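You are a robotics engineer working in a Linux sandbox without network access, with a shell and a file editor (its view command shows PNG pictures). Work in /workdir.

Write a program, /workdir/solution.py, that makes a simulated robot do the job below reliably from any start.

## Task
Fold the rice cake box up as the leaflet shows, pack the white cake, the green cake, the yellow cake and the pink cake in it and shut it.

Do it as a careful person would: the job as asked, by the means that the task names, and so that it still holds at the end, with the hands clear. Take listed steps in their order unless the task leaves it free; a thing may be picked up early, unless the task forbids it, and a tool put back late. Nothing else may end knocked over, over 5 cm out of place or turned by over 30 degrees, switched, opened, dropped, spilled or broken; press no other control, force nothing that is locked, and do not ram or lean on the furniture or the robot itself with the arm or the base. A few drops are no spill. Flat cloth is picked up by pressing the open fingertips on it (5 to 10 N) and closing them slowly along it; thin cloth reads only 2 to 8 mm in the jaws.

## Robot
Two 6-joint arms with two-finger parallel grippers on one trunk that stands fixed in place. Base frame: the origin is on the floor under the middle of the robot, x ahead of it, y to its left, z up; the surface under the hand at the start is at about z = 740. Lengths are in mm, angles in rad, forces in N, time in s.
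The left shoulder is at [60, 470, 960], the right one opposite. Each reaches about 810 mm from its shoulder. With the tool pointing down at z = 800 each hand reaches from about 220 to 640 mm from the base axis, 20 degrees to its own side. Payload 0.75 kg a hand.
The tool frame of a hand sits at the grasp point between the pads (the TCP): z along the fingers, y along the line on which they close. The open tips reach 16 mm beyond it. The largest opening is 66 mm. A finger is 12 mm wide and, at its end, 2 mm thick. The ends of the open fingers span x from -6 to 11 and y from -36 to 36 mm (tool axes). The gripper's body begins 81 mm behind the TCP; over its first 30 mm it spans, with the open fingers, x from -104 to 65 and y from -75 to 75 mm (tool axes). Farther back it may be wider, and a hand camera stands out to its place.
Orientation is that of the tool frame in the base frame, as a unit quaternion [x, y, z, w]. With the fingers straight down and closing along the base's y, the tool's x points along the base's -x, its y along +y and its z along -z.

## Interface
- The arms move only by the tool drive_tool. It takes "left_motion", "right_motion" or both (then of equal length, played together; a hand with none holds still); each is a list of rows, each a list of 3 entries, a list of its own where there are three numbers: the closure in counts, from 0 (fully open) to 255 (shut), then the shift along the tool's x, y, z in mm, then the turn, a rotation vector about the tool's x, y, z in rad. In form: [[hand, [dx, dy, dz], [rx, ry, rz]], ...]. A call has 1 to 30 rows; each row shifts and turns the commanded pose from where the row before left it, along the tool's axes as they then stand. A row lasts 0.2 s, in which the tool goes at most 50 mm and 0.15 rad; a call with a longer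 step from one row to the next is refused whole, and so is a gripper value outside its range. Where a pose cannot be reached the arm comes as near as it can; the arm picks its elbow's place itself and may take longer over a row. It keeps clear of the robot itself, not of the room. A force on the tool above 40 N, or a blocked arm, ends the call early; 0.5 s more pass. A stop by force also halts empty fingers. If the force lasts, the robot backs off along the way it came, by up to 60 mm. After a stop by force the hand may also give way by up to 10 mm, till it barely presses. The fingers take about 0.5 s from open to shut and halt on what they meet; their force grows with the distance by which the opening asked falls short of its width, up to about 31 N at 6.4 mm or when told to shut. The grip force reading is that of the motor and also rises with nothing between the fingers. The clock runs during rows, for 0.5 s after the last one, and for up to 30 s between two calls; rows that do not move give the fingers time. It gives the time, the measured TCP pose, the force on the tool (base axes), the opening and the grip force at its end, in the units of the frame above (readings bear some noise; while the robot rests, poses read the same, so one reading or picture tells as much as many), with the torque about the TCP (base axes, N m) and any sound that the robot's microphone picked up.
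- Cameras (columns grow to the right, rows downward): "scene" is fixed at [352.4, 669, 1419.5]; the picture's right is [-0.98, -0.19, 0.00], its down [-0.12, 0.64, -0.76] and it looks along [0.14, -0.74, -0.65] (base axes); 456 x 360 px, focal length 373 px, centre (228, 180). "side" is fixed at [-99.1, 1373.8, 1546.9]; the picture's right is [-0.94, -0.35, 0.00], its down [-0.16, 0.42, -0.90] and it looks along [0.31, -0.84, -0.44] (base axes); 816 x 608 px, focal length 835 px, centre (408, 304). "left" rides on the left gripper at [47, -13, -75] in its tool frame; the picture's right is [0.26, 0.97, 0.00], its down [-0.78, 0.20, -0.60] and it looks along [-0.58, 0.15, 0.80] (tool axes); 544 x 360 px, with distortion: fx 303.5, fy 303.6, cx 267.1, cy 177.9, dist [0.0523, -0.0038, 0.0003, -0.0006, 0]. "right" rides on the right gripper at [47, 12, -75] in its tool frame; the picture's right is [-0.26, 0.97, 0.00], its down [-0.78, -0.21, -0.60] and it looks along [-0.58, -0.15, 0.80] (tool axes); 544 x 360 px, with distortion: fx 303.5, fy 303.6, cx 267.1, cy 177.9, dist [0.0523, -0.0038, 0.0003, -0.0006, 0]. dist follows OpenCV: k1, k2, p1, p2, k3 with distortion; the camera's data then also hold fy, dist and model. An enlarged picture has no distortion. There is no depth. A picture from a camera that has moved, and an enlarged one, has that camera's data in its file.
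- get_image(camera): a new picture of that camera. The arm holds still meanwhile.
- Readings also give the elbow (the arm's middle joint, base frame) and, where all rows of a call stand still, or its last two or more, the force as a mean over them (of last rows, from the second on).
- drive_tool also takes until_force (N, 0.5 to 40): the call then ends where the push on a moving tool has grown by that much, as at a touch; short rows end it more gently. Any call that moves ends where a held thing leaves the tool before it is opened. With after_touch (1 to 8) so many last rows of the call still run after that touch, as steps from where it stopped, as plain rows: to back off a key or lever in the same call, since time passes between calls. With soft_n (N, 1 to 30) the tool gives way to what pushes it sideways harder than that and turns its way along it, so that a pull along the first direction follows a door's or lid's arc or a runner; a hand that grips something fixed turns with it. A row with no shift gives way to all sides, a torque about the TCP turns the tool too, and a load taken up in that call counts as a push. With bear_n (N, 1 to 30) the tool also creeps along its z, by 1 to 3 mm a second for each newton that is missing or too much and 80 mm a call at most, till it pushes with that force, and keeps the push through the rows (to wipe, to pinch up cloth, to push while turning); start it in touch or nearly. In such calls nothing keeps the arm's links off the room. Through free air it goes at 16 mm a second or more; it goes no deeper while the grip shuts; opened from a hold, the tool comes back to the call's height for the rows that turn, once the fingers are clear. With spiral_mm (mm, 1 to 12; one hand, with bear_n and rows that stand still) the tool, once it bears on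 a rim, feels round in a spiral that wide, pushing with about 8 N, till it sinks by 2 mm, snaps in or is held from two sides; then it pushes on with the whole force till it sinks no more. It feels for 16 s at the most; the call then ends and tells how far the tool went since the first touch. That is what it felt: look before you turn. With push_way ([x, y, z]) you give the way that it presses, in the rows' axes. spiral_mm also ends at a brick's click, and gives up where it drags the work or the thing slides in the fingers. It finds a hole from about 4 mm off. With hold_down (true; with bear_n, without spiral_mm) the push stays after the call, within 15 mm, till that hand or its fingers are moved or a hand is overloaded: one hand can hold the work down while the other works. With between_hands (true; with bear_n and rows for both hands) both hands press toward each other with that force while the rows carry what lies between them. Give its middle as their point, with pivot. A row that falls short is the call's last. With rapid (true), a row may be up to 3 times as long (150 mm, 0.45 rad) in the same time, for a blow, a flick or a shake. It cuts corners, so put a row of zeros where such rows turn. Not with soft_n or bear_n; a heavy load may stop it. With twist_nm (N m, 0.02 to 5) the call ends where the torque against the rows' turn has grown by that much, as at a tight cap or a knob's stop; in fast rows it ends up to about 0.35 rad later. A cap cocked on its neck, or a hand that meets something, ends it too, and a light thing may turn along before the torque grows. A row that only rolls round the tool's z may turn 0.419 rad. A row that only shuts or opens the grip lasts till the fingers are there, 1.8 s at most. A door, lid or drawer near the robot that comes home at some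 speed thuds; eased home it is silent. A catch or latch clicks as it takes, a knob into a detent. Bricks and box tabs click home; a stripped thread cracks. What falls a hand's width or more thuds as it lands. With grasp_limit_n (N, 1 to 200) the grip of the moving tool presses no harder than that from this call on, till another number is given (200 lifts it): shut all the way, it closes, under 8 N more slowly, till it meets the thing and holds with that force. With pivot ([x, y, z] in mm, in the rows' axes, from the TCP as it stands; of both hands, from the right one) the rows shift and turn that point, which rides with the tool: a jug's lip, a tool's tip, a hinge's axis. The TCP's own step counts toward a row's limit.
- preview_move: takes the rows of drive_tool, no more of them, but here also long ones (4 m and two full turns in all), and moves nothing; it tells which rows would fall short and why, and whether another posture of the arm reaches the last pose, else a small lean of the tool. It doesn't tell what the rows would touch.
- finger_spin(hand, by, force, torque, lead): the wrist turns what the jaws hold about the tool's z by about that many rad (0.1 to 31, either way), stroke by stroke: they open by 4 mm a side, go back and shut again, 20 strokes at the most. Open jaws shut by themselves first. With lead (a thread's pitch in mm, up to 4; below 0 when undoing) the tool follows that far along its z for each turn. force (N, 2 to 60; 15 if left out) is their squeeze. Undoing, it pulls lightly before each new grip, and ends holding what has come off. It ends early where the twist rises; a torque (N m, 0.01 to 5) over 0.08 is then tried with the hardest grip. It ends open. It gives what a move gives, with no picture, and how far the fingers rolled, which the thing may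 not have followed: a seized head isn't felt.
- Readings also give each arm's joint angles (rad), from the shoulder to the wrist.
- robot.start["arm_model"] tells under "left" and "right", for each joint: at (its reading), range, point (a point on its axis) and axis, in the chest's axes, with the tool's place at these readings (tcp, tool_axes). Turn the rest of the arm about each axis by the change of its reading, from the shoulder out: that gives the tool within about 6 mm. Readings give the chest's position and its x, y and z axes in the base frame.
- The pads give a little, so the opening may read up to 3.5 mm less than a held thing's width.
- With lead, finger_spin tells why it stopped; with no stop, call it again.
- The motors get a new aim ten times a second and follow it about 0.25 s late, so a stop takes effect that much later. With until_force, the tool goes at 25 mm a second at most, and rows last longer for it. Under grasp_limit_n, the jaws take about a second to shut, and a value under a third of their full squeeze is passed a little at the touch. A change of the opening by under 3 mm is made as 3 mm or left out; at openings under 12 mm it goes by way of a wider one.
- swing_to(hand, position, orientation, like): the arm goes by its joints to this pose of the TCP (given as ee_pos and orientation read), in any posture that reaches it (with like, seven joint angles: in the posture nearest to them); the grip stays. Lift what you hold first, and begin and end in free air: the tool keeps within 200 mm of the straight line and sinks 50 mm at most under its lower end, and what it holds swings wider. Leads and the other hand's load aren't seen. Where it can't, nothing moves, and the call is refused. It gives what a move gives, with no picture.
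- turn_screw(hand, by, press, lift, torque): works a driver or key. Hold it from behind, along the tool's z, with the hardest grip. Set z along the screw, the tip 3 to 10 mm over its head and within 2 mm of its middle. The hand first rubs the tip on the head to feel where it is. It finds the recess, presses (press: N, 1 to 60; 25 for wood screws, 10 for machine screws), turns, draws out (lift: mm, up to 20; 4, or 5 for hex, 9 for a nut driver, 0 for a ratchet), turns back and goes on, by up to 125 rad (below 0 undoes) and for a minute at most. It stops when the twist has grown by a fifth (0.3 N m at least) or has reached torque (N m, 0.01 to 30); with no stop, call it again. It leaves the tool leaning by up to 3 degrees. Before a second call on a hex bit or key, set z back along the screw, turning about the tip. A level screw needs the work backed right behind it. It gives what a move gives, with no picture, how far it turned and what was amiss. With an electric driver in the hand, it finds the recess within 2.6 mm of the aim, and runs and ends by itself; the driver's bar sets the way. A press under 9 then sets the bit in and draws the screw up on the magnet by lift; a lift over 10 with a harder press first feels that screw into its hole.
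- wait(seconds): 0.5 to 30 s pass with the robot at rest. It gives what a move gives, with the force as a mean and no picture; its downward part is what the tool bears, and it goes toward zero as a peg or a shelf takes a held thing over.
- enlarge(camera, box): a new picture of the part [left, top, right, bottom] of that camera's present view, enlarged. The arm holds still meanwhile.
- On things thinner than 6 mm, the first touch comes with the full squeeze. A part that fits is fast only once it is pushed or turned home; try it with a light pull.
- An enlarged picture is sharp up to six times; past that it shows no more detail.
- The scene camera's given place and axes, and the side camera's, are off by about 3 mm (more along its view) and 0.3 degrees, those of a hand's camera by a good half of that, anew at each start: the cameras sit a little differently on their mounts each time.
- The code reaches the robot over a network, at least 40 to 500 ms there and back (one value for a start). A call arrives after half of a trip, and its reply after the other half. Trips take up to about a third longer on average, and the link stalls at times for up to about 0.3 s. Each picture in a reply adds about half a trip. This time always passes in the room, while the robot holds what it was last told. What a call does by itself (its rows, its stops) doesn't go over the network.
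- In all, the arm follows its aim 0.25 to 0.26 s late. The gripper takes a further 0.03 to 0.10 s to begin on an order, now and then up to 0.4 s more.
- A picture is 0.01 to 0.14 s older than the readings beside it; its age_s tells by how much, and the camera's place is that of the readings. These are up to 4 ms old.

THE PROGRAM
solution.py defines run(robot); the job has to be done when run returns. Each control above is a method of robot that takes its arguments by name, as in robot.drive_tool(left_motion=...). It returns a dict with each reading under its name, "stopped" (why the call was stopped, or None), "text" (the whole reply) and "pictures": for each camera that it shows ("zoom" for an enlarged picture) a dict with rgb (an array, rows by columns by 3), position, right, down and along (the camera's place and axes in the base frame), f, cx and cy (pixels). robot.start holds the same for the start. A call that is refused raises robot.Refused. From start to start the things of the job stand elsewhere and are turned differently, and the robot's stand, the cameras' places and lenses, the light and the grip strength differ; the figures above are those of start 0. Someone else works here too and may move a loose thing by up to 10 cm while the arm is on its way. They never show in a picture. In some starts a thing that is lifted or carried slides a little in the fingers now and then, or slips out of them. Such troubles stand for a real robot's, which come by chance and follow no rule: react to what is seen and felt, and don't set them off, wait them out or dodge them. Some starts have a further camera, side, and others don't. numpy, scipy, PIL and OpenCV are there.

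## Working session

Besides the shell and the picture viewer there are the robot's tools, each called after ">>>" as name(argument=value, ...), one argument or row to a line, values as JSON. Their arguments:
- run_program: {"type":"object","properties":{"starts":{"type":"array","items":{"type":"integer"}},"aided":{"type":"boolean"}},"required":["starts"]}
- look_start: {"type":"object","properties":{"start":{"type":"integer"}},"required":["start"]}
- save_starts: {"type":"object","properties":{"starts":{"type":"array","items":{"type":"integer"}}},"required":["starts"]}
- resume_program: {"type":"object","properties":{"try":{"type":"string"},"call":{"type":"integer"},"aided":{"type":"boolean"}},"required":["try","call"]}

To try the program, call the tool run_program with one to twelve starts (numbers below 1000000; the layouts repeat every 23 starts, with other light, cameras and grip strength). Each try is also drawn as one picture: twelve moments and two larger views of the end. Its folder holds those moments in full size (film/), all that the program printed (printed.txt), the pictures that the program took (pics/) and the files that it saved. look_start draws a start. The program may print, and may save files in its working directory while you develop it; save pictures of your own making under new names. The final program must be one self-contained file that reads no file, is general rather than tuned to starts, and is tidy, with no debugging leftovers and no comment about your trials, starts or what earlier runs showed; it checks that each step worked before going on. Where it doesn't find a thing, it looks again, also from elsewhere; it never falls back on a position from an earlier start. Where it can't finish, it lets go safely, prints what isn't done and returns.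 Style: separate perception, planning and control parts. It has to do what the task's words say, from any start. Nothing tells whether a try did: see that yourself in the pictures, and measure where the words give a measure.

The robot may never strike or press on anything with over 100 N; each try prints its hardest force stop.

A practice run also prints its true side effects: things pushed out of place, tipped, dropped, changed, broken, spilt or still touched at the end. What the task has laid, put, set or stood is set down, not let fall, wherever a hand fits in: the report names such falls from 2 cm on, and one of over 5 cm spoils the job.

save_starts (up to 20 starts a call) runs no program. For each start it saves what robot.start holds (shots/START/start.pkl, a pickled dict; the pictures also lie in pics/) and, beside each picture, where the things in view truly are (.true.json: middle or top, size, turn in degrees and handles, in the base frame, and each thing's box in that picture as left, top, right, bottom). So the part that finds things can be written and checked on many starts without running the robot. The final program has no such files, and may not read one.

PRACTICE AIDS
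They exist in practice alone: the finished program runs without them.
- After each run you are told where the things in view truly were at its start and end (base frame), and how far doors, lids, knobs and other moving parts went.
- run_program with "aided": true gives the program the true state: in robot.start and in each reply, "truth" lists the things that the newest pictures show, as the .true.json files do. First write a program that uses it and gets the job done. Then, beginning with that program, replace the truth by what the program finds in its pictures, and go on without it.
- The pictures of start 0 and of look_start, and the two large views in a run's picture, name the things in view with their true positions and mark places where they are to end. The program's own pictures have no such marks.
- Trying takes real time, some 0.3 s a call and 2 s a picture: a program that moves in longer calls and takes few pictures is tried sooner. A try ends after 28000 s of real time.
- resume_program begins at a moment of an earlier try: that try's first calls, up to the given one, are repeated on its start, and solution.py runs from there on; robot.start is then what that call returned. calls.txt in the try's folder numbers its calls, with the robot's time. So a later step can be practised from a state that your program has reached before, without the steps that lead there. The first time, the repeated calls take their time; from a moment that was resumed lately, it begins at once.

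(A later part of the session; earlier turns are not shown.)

```bash
cd /workdir; cat dev/boxm.py
```

```text
import numpy as np, cv2
from scipy.spatial.transform import Rotation as Rot
CARD=3.0
def _mirror(half): return half+[(u,-v) for u,v in half[::-1]]
def _panels():
    P={}
    def add(name,parent,pivot,axis,poly,inner):
        P[name]=dict(parent=parent,pivot=np.array([*pivot,CARD/2]),axis=np.array([*axis,0.]),poly=np.array(poly,float),inner=set(inner))
    add('base',None,(0,0),(1,0),[(-81.8,86.5),(81.5,86.5),(81.5,-86.5),(-81.8,-86.5)],[0,1,2,3])
    add('front','base',(-81.8,0),(0,1),_mirror([(-130.8,88),(-81.8,88)]),[1,3])
    add('top','front',(-130.8,0),(0,1),_mirror([(-137.9,84.5),(-130.8,84.5)]),[1,3])
    add('inner','top',(-137.9,0),(0,1),_mirror([(-184.5,29.5),(-187.5,31.5),(-187.5,64),(-184.5,66),(-184.5,81.5),(-137.9,84.5)]),[5])
    add('back','base',(81.5,0),(0,-1),_mirror([(81.5,87),(130.7,87)]),[1,3])
    add('lid','back',(130.7,0),(0,-1),_mirror([(130.7,82.4),(283.5,82.4)]),[0,1,2,3])
    add('flap','lid',(283.5,0),(0,-1),_mirror([(283.5,77.2),(324.3,66)]),[3])
    for s,n in((1,'L'),(-1,'R')):
        m=lambda pts:[(u,s*v) for u,v in pts]
        add('side'+n,'base',(0,s*86.5),(s,0),m([(-78.2,86.5),(-78.2,135.8),(78.2,135.8),(78.2,86.5)]),[0,2,3])
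        add('fear'+n,'side'+n,(-78.2,0),(0,1),m([(-78.2,89.7),(-138.2,89.7),(-138.2,123.8),(-118,134),(-78.2,134)]),[4])
        add('bear'+n,'side'+n,(78.2,0),(0,-1),m([(78.2,89.7),(134.5,89.7),(134.5,124),(114.7,134),(78.2,134)]),[4])
        add('wing'+n,'lid',(0,s*82),(s,0),m([(137.3,82),(139,90),(144,98.5),(153,106.5),(166,115),(182,123.6),(260.5,123.6),(276.5,82)]),[7])
    return P
PANELS=_panels(); NAMES=list(PANELS); JOINTS=NAMES[1:]
TRUTH={'front':'front wall','top':'wall top','inner':'inner wall','back':'back wall','lid':'lid','flap':'lid flap','sideL':'left side','sideR':'right side','fearL':'left front ear','fearR':'right front ear','bearL':'left back ear','bearR':'right back ear','wingL':'left lid wing','wingR':'right lid wing'}
def rotv(v): return cv2.Rodrigues(np.asarray(v,float))[0]
def pose4(R,p):
    T=np.eye(4);T[:3,:3]=R;T[:3,3]=p;return T
def box_T(x,y,deg,z=740.): return pose4(rotv([0,0,np.radians(deg)]),[x,y,z])
def tf(T,p): return np.asarray(p,float)@T[:3,:3].T+T[:3,3]
def panel_poses(T,ang):
    out={'base':T}
    for n in JOINTS:
        p=PANELS[n];R=rotv(p['axis']*np.radians(ang.get(n,0.)))
        out[n]=out[p['parent']]@pose4(R,p['pivot']-R@p['pivot'])
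    return out
def chain(n):
    c=[]
    while n!='base': c.append(n);n=PANELS[n]['parent']
    return c
def inside(poly,q):
    a=poly;b=np.roll(poly,-1,0);x=q[:,0:1];y=q[:,1:2]
    dy=b[:,1]-a[:,1];dy=np.where(np.abs(dy)<1e-9,1e-9,dy)
    return (((a[:,1]>y)!=(b[:,1]>y))&(x<a[:,0]+(y-a[:,1])*(b[:,0]-a[:,0])/dy)).sum(1)%2==1
def _samples(step=5.):
    S=[]
    for k,n in enumerate(NAMES):
        poly=PANELS[n]['poly'];area=np.sum(poly[:,0]*np.roll(poly[:,1],-1)-poly[:,1]*np.roll(poly[:,0],-1))
        for i in range(len(poly)):
            if i in PANELS[n]['inner']: continue
            a,b=poly[i],poly[(i+1)%len(poly)];L=np.linalg.norm(b-a)
            if L<6: continue
            t=(b-a)/L;o=np.sign(area)*np.array([t[1],-t[0]]);m=max(1,int(L/step))
            for j in range(m): S.append([k,*(a+t*(1.5+(L-3)*(j+.5)/m)),*t,*o])
    return np.array(S)
SAMPLES=_samples()
class Cam:
    def __init__(s,pic):
        s.rgb=pic['rgb'];s.f=pic['f'];s.fy=pic.get('fy',pic['f']);s.cx=pic['cx'];s.cy=pic['cy'];s.dist=np.array(pic.get('dist',[0]*5),float)
        R=np.column_stack([pic['right'],pic['down'],pic['along']]);u,_,vt=np.linalg.svd(R)
        s.T=pose4(u@vt,pic['position']);s.T0=s.T.copy()
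    def project(s,P,T=None):
        T=s.T if T is None else T
        q=(np.asarray(P,float)-T[:3,3])@T[:3,:3];z=np.maximum(q[...,2],1e-3);x=q[...,0]/z;y=q[...,1]/z
        r2=np.minimum(x*x+y*y,4);k1,k2,p1,p2,k3=s.dist;g=1+k1*r2+k2*r2*r2
        return np.stack([s.cx-.5+s.f*(x*g+2*p1*x*y+p2*(r2+2*x*x)),s.cy-.5+s.fy*(y*g+p1*(r2+2*y*y)+2*p2*x*y)],-1),q[...,2]
def hits(poses,eye,P,own):
    """ray parameter (1 = at P) of every panel hit, inf where missed"""
    out=np.full((len(P),len(NAMES)),np.inf)
    for k,n in enumerate(NAMES):
        Ti=np.linalg.inv(poses[n]);e=tf(Ti,eye);q=tf(Ti,P);d=q-e
        t=(CARD/2-e[2])/np.where(np.abs(d[:,2])<1e-9,1e-9,d[:,2])
        ok=(t>0)&inside(PANELS[n]['poly'],e[:2]+t[:,None]*d[:,:2])&(own!=k)
        out[ok,k]=t[ok]
    return out
def outline(cam,poses):
    """silhouette samples: panel index, local point, world point, tangent, outward, on-table flag"""
    eye=cam.T[:3,3];k=SAMPLES[:,0].astype(int);Ts=np.array([poses[n] for n in NAMES])[k];R=Ts[:,:3,:3]
    loc=np.c_[SAMPLES[:,1:3],np.full(len(k),CARD/2)];P=np.einsum('nij,nj->ni',R,loc)+Ts[:,:3,3]
    t=np.einsum('nij,nj->ni',R[:,:,:2],SAMPLES[:,3:5]);o=np.einsum('nij,nj->ni',R[:,:,:2],SAMPLES[:,5:7]);nz=R[:,:,2]
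    view=eye-P;dist=np.linalg.norm(view,axis=1);view/=dist[:,None]
    up=np.sign(np.sum(view*nz,1));face=np.sum(view*o,1)>0
    dz=np.where(face,-up,up)*CARD/2;loc[:,2]+=dz;P=P+nz*dz[:,None]
    out=np.cross(t,view);out/=np.linalg.norm(out,axis=1)[:,None]+1e-9;out*=np.sign(np.sum(out*o,1))[:,None]
    H=hits(poses,eye,P+out*2.5,k);H0=hits(poses,eye,P-out*1.0,k)
    vis=(H.min(1)>1-2/dist)&(H0.min(1)>1-4/dist)
    table=~np.isfinite(H.min(1))&~np.isfinite(hits(poses,eye,P+out*6,k).min(1))
    gapb=(H.min(1)-1)*dist
    return dict(k=k,loc=loc,P=P,t=t,out=out,vis=vis,table=table,behind=gapb)
def draw(cam,poses,scale=1,img=None,col=(255,0,255)):
    im=cv2.resize(cam.rgb,None,fx=scale,fy=scale,interpolation=cv2.INTER_CUBIC) if img is None else img
    o=outline(cam,poses);px,z=cam.project(o['P'])
    for p,v,tb,zz in zip(px,o['vis'],o['table'],z):
        if v and zz>10 and np.abs(p).max()<3000: cv2.circle(im,(int((p[0]+.5)*scale),int((p[1]+.5)*scale)),1,col if tb else (0,0,255),-1)
    return im
def truth_state(things):
    T={t['name']:t for t in things};b=T['rice cake box']
    ang={n:T['rice cake box '+t]['now'] for n,t in TRUTH.items() if 'rice cake box '+t in T}
    return b['centre'],b['yaw']+90,b['tilt'],ang
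def features(rgb):
    f=cv2.GaussianBlur(rgb.astype('f4'),(0,0),.7)+12
    L=np.log(f);return np.dstack([L[...,0]-L[...,1],np.log(f.mean(2))]).astype('f4')
def fit_flat(cam,T,ang={},ranges=(40,24,12,6,4,3)):
    """camera pose from the card-on-table outline"""
    poses=panel_poses(T,ang);F=features(cam.rgb);Hh,W=F.shape[:2]
    for rg in ranges:
        o=outline(cam,poses);px,z=cam.project(o['P']);n=cam.project(o['P']+o['out'])[0]-px;tt=cam.project(o['P']+o['t'])[0]-px
        tt/=np.linalg.norm(tt,axis=1)[:,None]+1e-9;nn=np.c_[-tt[:,1],tt[:,0]];nn*=np.sign(np.sum(nn*n,1))[:,None]
        ok=o['vis']&o['table']&(z>30)&(px[:,0]>4)&(px[:,0]<W-5)&(px[:,1]>4)&(px[:,1]<Hh-5)
        P,px,nn,tt=o['P'][ok],px[ok],nn[ok],tt[ok]
        if len(P)<10: return None
        w=3 if rg>6 else 2
        s=np.arange(-rg-w,rg+w+.1,1.);prof=0
        for a in(-2,0,2):
            g=(px+tt*a)[:,None]+nn[:,None]*s[None,:,None]
            prof=prof+cv2.remap(F,g[...,0].astype('f4'),g[...,1].astype('f4'),cv2.INTER_LINEAR,borderMode=cv2.BORDER_REPLICATE)/3
        c=np.cumsum(np.pad(prof,((0,0),(1,0),(0,0))),1);m=len(s)
        i=np.arange(w,m-w);a=(c[:,i]-c[:,i-w])/w;b=(c[:,i+w+1]-c[:,i+1])/w
        sc=(a-b)[...,0];sc=np.where((a[...,1]>3.9)&(b[...,1]>3.9),sc,0)
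        sc2=sc*(1-.3*np.abs(s[i])/rg);j=sc2.argmax(1);r=np.arange(len(j));best=sc[r,j]
        j0=np.clip(j,1,len(i)-2);den=sc[r,j0-1]-2*sc[r,j0]+sc[r,j0+1];sub=np.clip(.5*(sc[r,j0-1]-sc[r,j0+1])/np.where(den<-1e-6,den,-1e9),-1,1)
        d=s[i][j]+sub;good=best>.05
        P,tgt,nn=P[good],(px+nn*d[:,None])[good],nn[good]
        if len(P)<10: return None
        for it in range(6):
            res=np.sum((cam.project(P)[0]-tgt)*nn,1);J=np.zeros((len(P),6))
            for a in range(6):
                e=np.zeros(6);e[a]=1e-3 if a>2 else .1
                J[:,a]=(np.sum((cam.project(P,cam.T@pose4(rotv(e[3:]),e[:3]))[0]-tgt)*nn,1)-res)/e[a]
            sg=max(.6,rg/4*(.8**it));wt=1/(1+(res/sg)**2)/sg**2
            D=np.linalg.inv(cam.T0)@cam.T;x0=np.r_[D[:3,3],cv2.Rodrigues(D[:3,:3])[0].ravel()];pw=1/np.array([12,12,12,.08,.08,.08])**2
            Hs=(J.T*wt)@J+np.diag(pw);e=-np.linalg.solve(Hs,(J.T*wt)@res+pw*x0);cam.T=cam.T@pose4(rotv(e[3:]),e[:3])
    return dict(n=len(P),inl=int((np.abs(res)<1.2).sum()),rms=float(np.median(np.abs(res))),cov=np.linalg.inv(Hs))
```

```bash
cd /workdir; cat dev/core.py
```

```text
import numpy as np, cv2, pickle, time, re
from boxm import *
from kin import IDX
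from scipy.spatial.transform import Rotation as Rot
A=lambda *x: np.array(x,float)
def unit(v): v=np.asarray(v,float); return v/np.linalg.norm(v)
def frame(z,y):
    z=unit(z); y=np.asarray(y,float); y=unit(y-z*(y@z)); return np.column_stack([np.cross(y,z),y,z])
def rot(axis,deg): return rotv(unit(axis)*np.radians(deg))
def logR(R): return Rot.from_matrix(R).as_rotvec()
def inv(T): return pose4(T[:3,:3].T,-T[:3,:3].T@T[:3,3])
def small(x): return pose4(rotv(x[3:]),x[:3])
def about(x,c): R=rotv(x[3:]); return pose4(R,c-R@c+x[:3])
def twists(R,c):
    """world twists [v at origin, w] of shifts along and turns about the axes R through c"""
    return np.vstack([np.c_[R.T,np.zeros((3,3))],np.c_[np.cross(c,R.T),R.T]])
DOWN=frame([0,0,-1],[0,1,0]);TIP=16.
LOG=open('log.txt','a')
def log(*a): print(*[np.round(x,1).tolist() if isinstance(x,np.ndarray) else (round(float(x),2) if isinstance(x,(float,np.floating)) else x) for x in a],file=LOG,flush=True)
class Kin:
    def __init__(s,m,chest):
        s.at=np.array(m['at'])[IDX];s.range=np.array(m['range'])[IDX];s.pt=np.array(m['point'])[IDX]+chest
        s.ax=np.array(m['axis'])[IDX];s.ax/=np.linalg.norm(s.ax,axis=1)[:,None]
        u,_,vt=np.linalg.svd(np.array(m['tool_axes']).T);s.tool=pose4(u@vt,np.array(m['tcp'])+chest)
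    def chain(s,q):
        R=np.eye(3);p=np.zeros(3);pts=np.empty((6,3));axs=np.empty((6,3))
        for i in range(6):
            pts[i]=R@s.pt[i]+p;axs[i]=R@s.ax[i];R=R@rotv(s.ax[i]*(q[i]-s.at[i]));p=pts[i]-R@s.pt[i]
        return pose4(R,p)@s.tool,pts,axs
    def fk(s,q): return s.chain(q)[0]
    def ik(s,T,q,n=30):
        q=np.array(q,float)
        for i in range(n):
            C,p,a=s.chain(q);e=np.r_[T[:3,3]-C[:3,3],200*cv2.Rodrigues(T[:3,:3]@C[:3,:3].T)[0].ravel()];err=np.linalg.norm(e)
            if err<.03: break
            J=np.vstack([np.cross(a,C[:3,3]-p).T,200*a.T]);dq=np.linalg.solve(J.T@J+np.eye(6)*(4+3*err),J.T@e)
            q=np.clip(q+dq*min(1,.4/np.abs(dq).max()),s.range[:,0]+.03,s.range[:,1]-.03)
        return q,err
HANDS=('left','right')
SL={'box':slice(0,6),'ang':slice(6,20),'scene':slice(20,26),'side':slice(26,32)}
for _i,_h in enumerate(HANDS):
    for _j,_k in enumerate(('off','mount','base','local')): SL[_h+_k]=slice(32+24*_i+6*_j,38+24*_i+6*_j)
LOCAL=A(1.2,1.2,1.2,.005,.005,.005)
ANC=np.array([[j in chain(n) for j in JOINTS] for n in NAMES],float)
class Est:
    def __init__(s,kin):
        s.kin=kin;s.x=np.zeros(80);sd=np.zeros(80);s.lastq={}
        sd[SL['box']]=[30,30,.2,.001,.001,.2];sd[SL['ang']]=.002
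        for c in('scene','side'): sd[SL[c]]=[3,3,4,.005,.005,.005]
        for h in HANDS:
            sd[SL[h+'off']]=[.02,.015,.02,.05,.04,.05];sd[SL[h+'mount']]=[1.3,1.3,1.3,.003,.003,.003];sd[SL[h+'base']]=[2,2,2,.004,.004,.002];sd[SL[h+'local']]=LOCAL
        s.P=np.diag(sd**2)
    def box(s):
        b=s.x[:6];return pose4(rotv([b[3],b[4],0])@rotv([0,0,b[5]]),b[:3]+[0,0,740])
    def angles(s): return dict(zip(JOINTS,np.degrees(s.x[SL['ang']])))
    def poses(s): return panel_poses(s.box(),s.angles())
    def reset(s,i,val,sd):
        s.P[i,:]=0;s.P[:,i]=0;s.P[i,i]=sd**2;s.x[i]=val
    def set_box(s,x,y,deg,sd=10,sdeg=3):
        for i,v,d in((0,x,sd),(1,y,sd),(5,np.radians(deg),np.radians(sdeg))): s.reset(i,v,d)
    def loosen(s,mm,deg):
        for i,d in((0,mm),(1,mm),(5,np.radians(deg))): s.P[i,i]+=d*d
    def set_angle(s,n,deg,sd): s.reset(6+JOINTS.index(n),np.radians(deg),np.radians(sd))
    def sd(s,n): i=6+JOINTS.index(n);return np.degrees(np.sqrt(s.P[i,i]))
    def tool(s,h,q):
        K=s.kin[h];return about(s.x[SL[h+'base']],K.pt[1])@K.fk(q+s.x[SL[h+'off']])@small(s.x[SL[h+'local']])
    def joints(s,h,T,q):
        K=s.kin[h];off=s.x[SL[h+'off']];rg=K.range;K.range=rg+off[:,None]
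        q,e=K.ik(inv(about(s.x[SL[h+'base']],K.pt[1]))@T@inv(small(s.x[SL[h+'local']])),q+off);K.range=rg;return q-off,e
    def moved(s,h,q):
        if h in s.lastq:
            rho=np.exp(-np.linalg.norm((q-s.lastq[h])*[1.5,1.5,1.5,.7,.7,.7])/.7);i=SL[h+'local']
            s.x[i]*=rho;s.P[i,:]*=rho;s.P[:,i]*=rho;s.P[i,i]+=np.diag(LOCAL**2*(1-rho**2))
        s.lastq[h]=q
    def place(s,cam):
        """sets cam.T from the state; gives the twists of the camera for every state entry"""
        W=np.zeros((80,6));h=cam.name
        if h in HANDS:
            K=s.kin[h];B=about(s.x[SL[h+'base']],K.pt[1]);T,p,a=K.chain(cam.q+s.x[SL[h+'off']]);T=B@T@small(s.x[SL[h+'local']])
            cam.tool=T;cam.T=T@inv(K.fk(cam.q))@cam.T0@small(s.x[SL[h+'mount']])
            W[SL[h+'off']]=np.c_[np.cross(p,a),a];W[SL[h+'base']]=twists(np.eye(3),K.pt[1]);W[SL[h+'local']]=twists(T[:3,:3],T[:3,3]);W[SL[h+'mount']]=twists(cam.T[:3,:3],cam.T[:3,3])
        else:
            cam.T=cam.T0@small(s.x[SL[h]]);W[SL[h]]=twists(cam.T[:3,:3],cam.T[:3,3])
        return W
    def jacobian(s,cam,W,poses,k,P,nn):
        px=cam.project(P)[0];g=np.stack([np.sum((cam.project(P+e*.1)[0]-px)*nn,1)*10 for e in np.eye(3)],1);G=np.c_[g,np.cross(P,g)]
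        W=-W;W[SL['box']]=twists(np.eye(3),poses['base'][:3,3])
        for i,n in enumerate(JOINTS):
            a=poses[n][:3,:3]@PANELS[n]['axis'];W[6+i]=np.r_[np.cross(tf(poses[n],PANELS[n]['pivot']),a),a]
        J=G@W.T;J[:,SL['ang']]*=ANC[k];return px,J
    def update(s,cams,rounds=7,maxr=45):
        x0=s.x.copy();P0=s.P.copy();P0i=np.linalg.inv(P0);Pc=P0.copy();info={}
        for cam in cams: cam.F=features(cam.rgb)
        for rd in range(rounds):
            ms=[];poses=s.poses();cap=max(2.5,maxr*.55**rd)
            for cam in cams:
                m=s.match(cam,poses,P0,cap)
                if m: ms.append((cam,m))
            if not ms: s.x=x0;return dict(n=0,inl=0,of=0)
            for it in range(4):
                Hs=P0i.copy();b=P0i@(s.x-x0);poses=s.poses();Ts=np.array([poses[n] for n in NAMES]);R=[]
                for cam,m in ms:
                    W=s.place(cam);T=Ts[m['k']];P=np.einsum('nij,nj->ni',T[:,:3,:3],m['loc'])+T[:,:3,3]
                    px,J=s.jacobian(cam,W,poses,m['k'],P,m['nn']);res=np.sum((px-m['tgt'])*m['nn'],1)
                    sg=np.maximum(m['sg'],m['rg']/4*.75**it);wt=m['w']/(1+(res/sg)**2)**2/sg**2*.5
                    Hs+=(J.T*wt)@J;b+=(J.T*wt)@res;R.append(np.abs(res)/m['sg']);cam.match=dict(m,res=res)
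                s.x=s.x-np.linalg.solve(Hs,b)
        for cam in cams: s.place(cam)
        Pn=np.linalg.inv(Hs);s.P=(Pn+Pn.T)/2;R=np.concatenate(R);d=s.x-x0
        return dict(n=len(R),inl=int((R<1.5).sum()),of=sum(m['of'] for c,m in ms),chi=float(np.sqrt(d@P0i@d)))
    def match(s,cam,poses,P0,cap):
        W=s.place(cam);o=outline(cam,poses);Hh,Wd=cam.F.shape[:2]
        px,z=cam.project(o['P']);n=cam.project(o['P']+o['out'])[0]-px;tt=cam.project(o['P']+o['t'])[0]-px;fore=np.linalg.norm(tt,axis=1)
        tt/=fore[:,None]+1e-9;nn=np.c_[-tt[:,1],tt[:,0]];nn*=np.sign(np.sum(nn*n,1))[:,None];scale=cam.f/np.maximum(z,1)
        ok=o['vis']&(o['table']|(o['behind']>8))&(z>30)&(px[:,0]>4)&(px[:,0]<Wd-5)&(px[:,1]>4)&(px[:,1]<Hh-5)&(fore>.25*scale)
        if ok.sum()<5: return None
        k,loc,P,px,nn,tt,tb,scale=[a[ok] for a in(o['k'],o['loc'],o['P'],px,nn,tt,o['table'],scale)]
        _,J=s.jacobian(cam,W,poses,k,P,nn);rg=np.clip(3*np.sqrt(np.einsum('ij,jk,ik->i',J,P0,J))+1.5,2.5,cap);R=int(np.ceil(rg.max()))
        w=3 if cap>6 else 2;t=np.arange(-R-w,R+w+.1);prof=0
        for a in(-2,0,2):
            g=((px+tt*a)[:,None]+nn[:,None]*t[None,:,None]).astype('f4')
            prof=prof+cv2.remap(cam.F,g[...,0],g[...,1],cv2.INTER_LINEAR,borderMode=cv2.BORDER_REPLICATE)/3
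        c=np.cumsum(np.pad(prof,((0,0),(1,0),(0,0))),1);i=np.arange(w,len(t)-w);a=(c[:,i]-c[:,i-w])/w;b=(c[:,i+w+1]-c[:,i+1])/w;t=t[i]
        lit=(a[...,1]>3.9)&(b[...,1]>3.9)
        sc=np.where(tb[:,None],(a-b)[...,0]/.05,np.abs(a-b)[...,1]/.08*((a[...,0]>.02)&(b[...,0]>.02)))*lit
        j=(np.minimum(sc,3+.1*sc)*(1-.35*np.abs(t)/rg[:,None])*(np.abs(t)<=rg[:,None])).argmax(1);r=np.arange(len(j))
        for _ in range(2):
            j=np.clip(j,1,len(t)-2);j=j+np.argmax(np.c_[sc[r,j-1],sc[r,j]+1e-6,sc[r,j+1]],1)-1
        j=np.clip(j,1,len(t)-2);den=sc[r,j-1]-2*sc[r,j]+sc[r,j+1]
        d=t[j]+np.clip(.5*(sc[r,j-1]-sc[r,j+1])/np.where(den<-1e-6,den,-1e9),-1,1);good=sc[r,j]>1
        seen=int(lit[:,len(t)//2].sum())
        if good.sum()<5: return None
        sg=np.hypot(.5,np.where(tb,.3,1.2)*scale)
        return dict(k=k[good],loc=loc[good],nn=nn[good],tgt=(px+nn*d[:,None])[good],rg=rg[good],sg=sg[good],w=np.where(tb,1,.5 if cap<15 else .1)[good],of=seen)
KP=A(43,265,227,10,37,10)*1000
FRIC=A(5,11,10,4,3,6)*1e-3
def sag(K,q): return np.zeros(6)
class Arm:
    def __init__(s,h,bot):
        s.h=h;r=bot.r;s.cmd=pose4(Rot.from_quat(r[h+'_orientation']).as_matrix(),r[h+'_ee_pos']);s.q=np.array(r[h+'_joint angles'])[IDX]
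        s.lead=np.zeros(6);s.bias=np.zeros(6);s.grip=0;s.force=np.zeros(6)
class Bot:
    def __init__(s,robot):
        s.robot=robot;s.r=robot.start;s.n=0;s.shots=[];s.truth=None
        s.kin={h:Kin(robot.start['arm_model'][h],np.array(robot.start['chest position'])) for h in HANDS}
        s.est=Est(s.kin);s.arm={h:Arm(h,s) for h in HANDS}
        s.cams={k:dict({a:b for a,b in v.items() if a!='rgb'},shape=v['rgb'].shape[:2]) for k,v in robot.start['pictures'].items()}
    def __getstate__(s): return {k:({a:b for a,b in v.items() if a!='pictures'} if k=='r' else [] if k=='shots' else v) for k,v in s.__dict__.items() if k!='robot'}
    def mark(s): pickle.dump(s,open(f'state{s.n}.pkl','wb'));log('MARK',s.n,'t',s.r['time_s'])
    def call(s,name,**k):
        r=getattr(s.robot,name)(**k);s.n+=1
        if 'left_ee_pos' in r: s.r=r
        if r.get('truth'): s.truth=r['truth']
        for line in r['text'].split('\n'):
            if 'sound' in line or 'heard' in line or 'short' in line or 'click' in line: log('   >>',s.n,line)
        return r
    def q(s,h): return np.array(s.r[h+'_joint angles'])[IDX]
    def true(s,h):
        q=s.q(h);return s.est.tool(h,q)
    def tip(s,h): return tf(s.true(h),[0,0,TIP])
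    def btip(s,h): return tf(inv(s.est.box()),s.tip(h))
    def aim(s,h):
        T=s.est.tool(h,s.arm[h].q);return tf(T,[0,0,TIP]),T[:3,:3]
    def resync(s,h):
        a=s.arm[h];g=a.grip;s.arm[h]=Arm(h,s);s.arm[h].grip=g
    def drive(s,step=30,turn=.12,hold=0,ff=1.,learn=0,fstep=2.5,keep=False,**k):
        """waypoints (tip, R, grip) in the true base frame"""
        paths={h:k.pop(h) for h in HANDS if h in k};m=max(len(p) for p in paths.values());seq={h:[] for h in paths}
        cur={h:(*s.aim(h),s.arm[h].grip,np.r_[s.arm[h].force,0,0,0][:6]) for h in paths}
        qw={h:s.arm[h].q for h in paths}
        for i in range(m):
            tg={};n=1
            for h,pth in paths.items():
                w=tuple(pth[min(i,len(pth)-1)])+(None,None,None);p0,R0,g0,f0=cur[h];f=f0 if w[3] is None else np.r_[np.zeros(3)+w[3],0,0,0] if np.size(w[3])<6 else np.array(w[3],float)
                p=p0 if w[0] is None else np.array(w[0],float);R=R0 if w[1] is None else w[1];g=g0 if w[2] is None else w[2]
                q=s.est.joints(h,pose4(R,p-R[:,2]*TIP),qw[h])[0];n=max(n,min(8,int(np.ceil(np.abs(q-qw[h]).max()/(.7 if k.get('rapid') else .22)))));qw[h]=q
                rv=logR(R0.T@R);tg[h]=(p,R,g,rv,f);n=max(n,int(np.ceil(np.linalg.norm((f-f0)[:3])/fstep-1e-3)),int(np.ceil(np.linalg.norm(p-p0)/step-1e-3)),int(np.ceil(np.linalg.norm(rv)/turn-1e-3)))
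            for h in paths:
                p0,R0,g0,f0=cur[h];p,R,g,rv,f=tg[h]
                for j in range(1,n+1):
                    Rj=R0@rotv(rv*j/n);seq[h].append((pose4(Rj,p0+(p-p0)*j/n-Rj[:,2]*TIP),int(round(g0+(g-g0)*j/n)),f0+(f-f0)*j/n))
                cur[h]=(p,R,g,f)
        todo={h:seq[h]+seq[h][-1:]*hold for h in paths};s.trace=[]
        while todo[h]:
            plan={}
            for h in paths:
                a=s.arm[h];q,lead,C=a.q,a.lead,a.cmd;plan[h]=[]
                for T,g,f in todo[h][:30]:
                    qn,e=s.est.joints(h,T,q)
                    if e>3: raise RuntimeError(f'unreachable {h} {T[:3,3].round()} {e:.0f} {np.degrees(qn).round()}')
                    if np.abs(qn-q).max()>.5: log('!! joint jump',h,np.degrees(q),np.degrees(qn))
                    lead=lead if keep else np.clip(lead+(qn-q)*3,-FRIC*ff,FRIC*ff);q=qn;N=s.kin[h].fk(q+lead-a.bias-sag(s.kin[h],q)+s.yielding(h,q).T@f/KP);D=inv(C)@N
                    d=D[:3,3];rv=logR(D[:3,:3]);m=3 if k.get('rapid') else 1;d=d*min(1,49.5*m/(np.linalg.norm(d)+1e-9));rv=rv*min(1,.149*m/(np.linalg.norm(rv)+1e-9))
                    C=C@pose4(rotv(rv),d);plan[h].append(([g,d.tolist(),rv.tolist()],q,lead,C,f))
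            N=len(plan[h]);s.trace+=[{h:plan[h][i][1] for h in paths} for i in range(N)]
            r=s.call('drive_tool',**{h+'_motion':[p[0] for p in plan[h]] for h in paths},**k)
            for h in paths:
                a=s.arm[h];row,a.q,a.lead,a.cmd,a.force=plan[h][-1];a.grip=row[0]
                with open('servo.txt','a') as fh: print(int(h=='right'),int(bool(r['stopped'])),int(N==len(todo[h])),*np.r_[a.q,a.lead,a.bias,a.force,s.q(h),sag(s.kin[h],a.q)].round(5),file=fh)
            if r['stopped']:
                log('STOP',s.n,r['stopped'])
                for h in paths:
                    bias=s.arm[h].bias;s.resync(h);s.arm[h].bias=bias
                if 'held thing left' not in r['stopped']: return r
                m=re.search(r'row (\d+)',r['stopped']);N=max(int(m.group(1))-1,1) if m else N-1
            todo={h:todo[h][N:] for h in paths}
        for h in paths:
            if learn: s.learn(h,learn)
        return r
    def yielding(s,h,q):
        T,p,a=s.kin[h].chain(q+s.est.x[SL[h+'off']]);return np.r_[np.cross(a,tf(T,[0,0,TIP])-p).T,a.T]
    def learn(s,h,gain):
        a=s.arm[h];a.bias=a.bias+gain*(s.q(h)-a.q)
    def settle(s,hs,gain=.8):
        for h in hs:
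            a=s.arm[h];e=s.q(h)-a.q;a.bias=a.bias+gain*e;a.lead=np.where(e*a.lead>0,np.where(np.abs(e)>.004,-a.lead,a.lead),a.lead)
        return s.drive(**{h:[(None,)] for h in hs})
    def swing(s,h,tip,R,q0=None):
        a=s.arm[h];q,e=s.est.joints(h,pose4(R,tip-R[:,2]*TIP),a.q if q0 is None else q0);T=s.kin[h].fk(q)
        r=s.call('swing_to',hand=h,position=T[:3,3].tolist(),orientation=Rot.from_matrix(T[:3,:3]).as_quat().tolist(),like=np.insert(q,2,0).tolist())
        s.resync(h);return r
    def show(s,h,tag=''):
        p,R=s.aim(h);T=s.true(h);Rb=s.est.box()[:3,:3]
        log(s.n,tag,h[0],'tip',s.btip(h),'err',Rb.T@(s.tip(h)-p),'F',Rb.T@np.array(s.r.get(h+'_mean force',s.r[h+'_wrist_force'])),'gap',s.r[h+'_finger_gap'],'q',np.degrees(s.q(h)).round().astype(int).tolist())
    def picture(s,name,centre=None,half=170):
        if centre is None: pic=s.call('get_image',camera=name)['pictures'][name]
        else:
            c=s.cams[name];d=np.asarray(centre,float)-c['position'];z=d@c['along']
            x=c['cx']+c['f']*(d@c['right'])/z;y=c['cy']+c['f']*(d@c['down'])/z;H,W=c['shape'];w=min(W/2,c['f']*half/z);h=w*H/W
            x=np.clip(x,w,W-w);y=np.clip(y,h,H-h)
            pic=s.call('enlarge',camera=name,box=[int(round(v)) for v in(x-w,y-h,x+w,y+h)])['pictures']['zoom']
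        return s.camera(name,pic)
    def camera(s,name,pic):
        cam=Cam(pic);cam.name=name;cam.n=s.n
        if name in HANDS: cam.q=s.q(name);s.est.moved(name,cam.q)
        return cam
    def look(s,*names,half=170,at=(0,0,20),fit=True,tag=''):
        cams=[s.picture(n,None if n in HANDS else tf(s.est.box(),at),half) for n in names]
        pickle.dump(dict(est=s.est,cams=cams,truth=s.truth),open(f'look{s.n}.pkl','wb'))
        res=s.est.update(cams) if fit else None
        for c in cams:
            s.est.place(c);im=draw(c,s.est.poses()) if fit else c.rgb;cv2.imwrite(f'v{c.n:03d}_{c.name}.png',im[...,::-1])
        b=s.est.x;msg=[s.n,tag,names,res and {k:round(v,1) for k,v in res.items()},'box',A(b[0],b[1],np.degrees(b[5]))] if fit else [s.n,tag]
        if s.truth:
            try:
                c,yaw,tilt,ang=truth_state(s.truth['things'] if isinstance(s.truth,dict) else s.truth);e=s.est.angles()
                msg+=['TRUE',c,yaw,tilt,' '.join(f'{n}={a:.0f}'+(f'({e[n]:.0f})' if fit else '') for n,a in ang.items() if abs(a)>.6 or abs(e[n])>2)]
            except KeyError: pass
        log(*msg);return res
    def W(s,*p): return tf(s.est.box(),p)
    def D(s,*d): return s.est.box()[:3,:3]@A(*d)
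def load(robot,path):
    b=pickle.load(open('/workdir/runs/'+path,'rb'));b.robot=robot;b.n=0;return b

def arc(b,hinge,out,pts):
    """points (angle, radius) round a hinge point, box frame -> world"""
    return [b.W(*(A(*hinge)+r*(np.cos(np.radians(t))*A(*out)+np.sin(np.radians(t))*A(0,0,1)))) for t,r in pts]
def hand_spheres(h,grip):
    """x,y,z,r in the tool frame"""
    g=33*(1-grip/255);S=[]
    for s in(1,-1):
        for d,xs,r in((3,(-3,3),2.5),(12,(-5,5),4),(24,(-6,6),6.5),(38,(-8,8),8.5),(54,(-11,13),10.5),(72,(-14,2,21),11),(88,(-10,14),11)):
            for x in xs: S.append((x,s*(g+d*.078+r-(1.5 if d<20 else .5)),TIP-d,r))
        for y in(20,42,63):
            S+=[(x,s*y,z,12) for x,z in((-8,-89),(12,-89),(-12,-104),(18,-104))]
    S+=[(47,-13 if h=='left' else 13,-75,14),(33,-13 if h=='left' else 13,-85,8),(0,0,-98,24),(-8,0,-128,30),(-8,0,-155,30),(-48,0,-128,16),(0,0,-190,33)]
    S+=[(x,y,z,17) for y in(-9,9) for x,z in((-72,-108),(-90,-116),(-66,-128),(-84,-134))]
    return np.array(S,float)
def body(b,h,q,grip):
    K=b.kin[h];T,p,a=K.chain(q+b.est.x[SL[h+'off']]);S=hand_spheres(h,grip)
    fore=p[2]+(p[4]-p[2])*np.linspace(0,1,9)[:,None]
    return np.r_[tf(T,S[:,:3]),fore],np.r_[S[:,3],np.full(9,33.)]
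def box_gap(P,lo,hi):
    d=np.maximum(np.maximum(lo-P,P-hi),0);return np.linalg.norm(d,axis=1)+np.minimum(np.maximum(lo-P,P-hi).max(1),0)
def gaps(b,h,q,grip,oq=None):
    P,r=body(b,h,q,grip);o='left' if h=='right' else 'right';Q,rq=body(b,o,b.arm[o].q if oq is None else oq,b.arm[o].grip)
    return dict(stand=(box_gap(P,A(-400,-600,793),A(180,600,833))-r).min(),table=(P[:,2]-740-r)[r>6].min(),arm=(np.linalg.norm(P[:,None]-Q[None],axis=2)-r[:,None]-rq[None]).min())
def solve(b,h,tip,R):
    K=b.kin[h];T=pose4(R,tip-R[:,2]*TIP);w=tip-R[:,2]*216;d=w-K.pt[1];best=None
    q1=np.arctan2(d[1],d[0])*K.ax[0][2]
    for q6 in(-2,0,2):
        for q4 in(0,-1,1):
            q,e=b.est.joints(h,T,A(q1,.5,1.4,q4,.9,q6))
            if e<1:
                c=abs(q[3])+(q[4]<0)*1+.1*abs(q[5]-b.arm[h].q[5])
                if best is None or c<best[0]: best=(c,q)
                break
    if best is None: raise RuntimeError(f'no posture {h} {tip.round()}')
    return best[1]
def travel(b,learn=.6,lift=0,**goals):
    """joint-space move; goals: hand=(tip,R,grip)"""
    qs={h:solve(b,h,g[0],g[1]) for h,g in goals.items()};n=max(int(np.abs(qs[h]-b.arm[h].q).max()/.1)+1 for h in goals);P={}
    for h,g in goals.items():
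        P[h]=[]
        for t in np.linspace(0,1,n+1)[1:]:
            T=b.est.tool(h,b.arm[h].q+(qs[h]-b.arm[h].q)*t);p=tf(T,[0,0,TIP]);p0=b.aim(h)[0]
            p[2]=max(p[2],p0[2]+(g[0][2]-p0[2])*t+lift*np.sin(np.pi*t)**.6);P[h].append((p,T[:3,:3],g[2] if len(g)>2 else None))
    return b.drive(step=45,turn=.14,learn=learn,**P)

def tip_for(b,p,R,grip,side):
    """centre of the tips when the inner edge of finger `side` (+1/-1 along tool y) is at p"""
    return p-R[:,1]*side*33*(1-grip/255)
def polar(b,t,out,rad=0,tan=0):
    t=np.radians(t);o=A(*out);z=A(0,0,1);return b.D(*(rad*(np.cos(t)*o+np.sin(t)*z)+tan*(np.cos(t)*z-np.sin(t)*o)))
```

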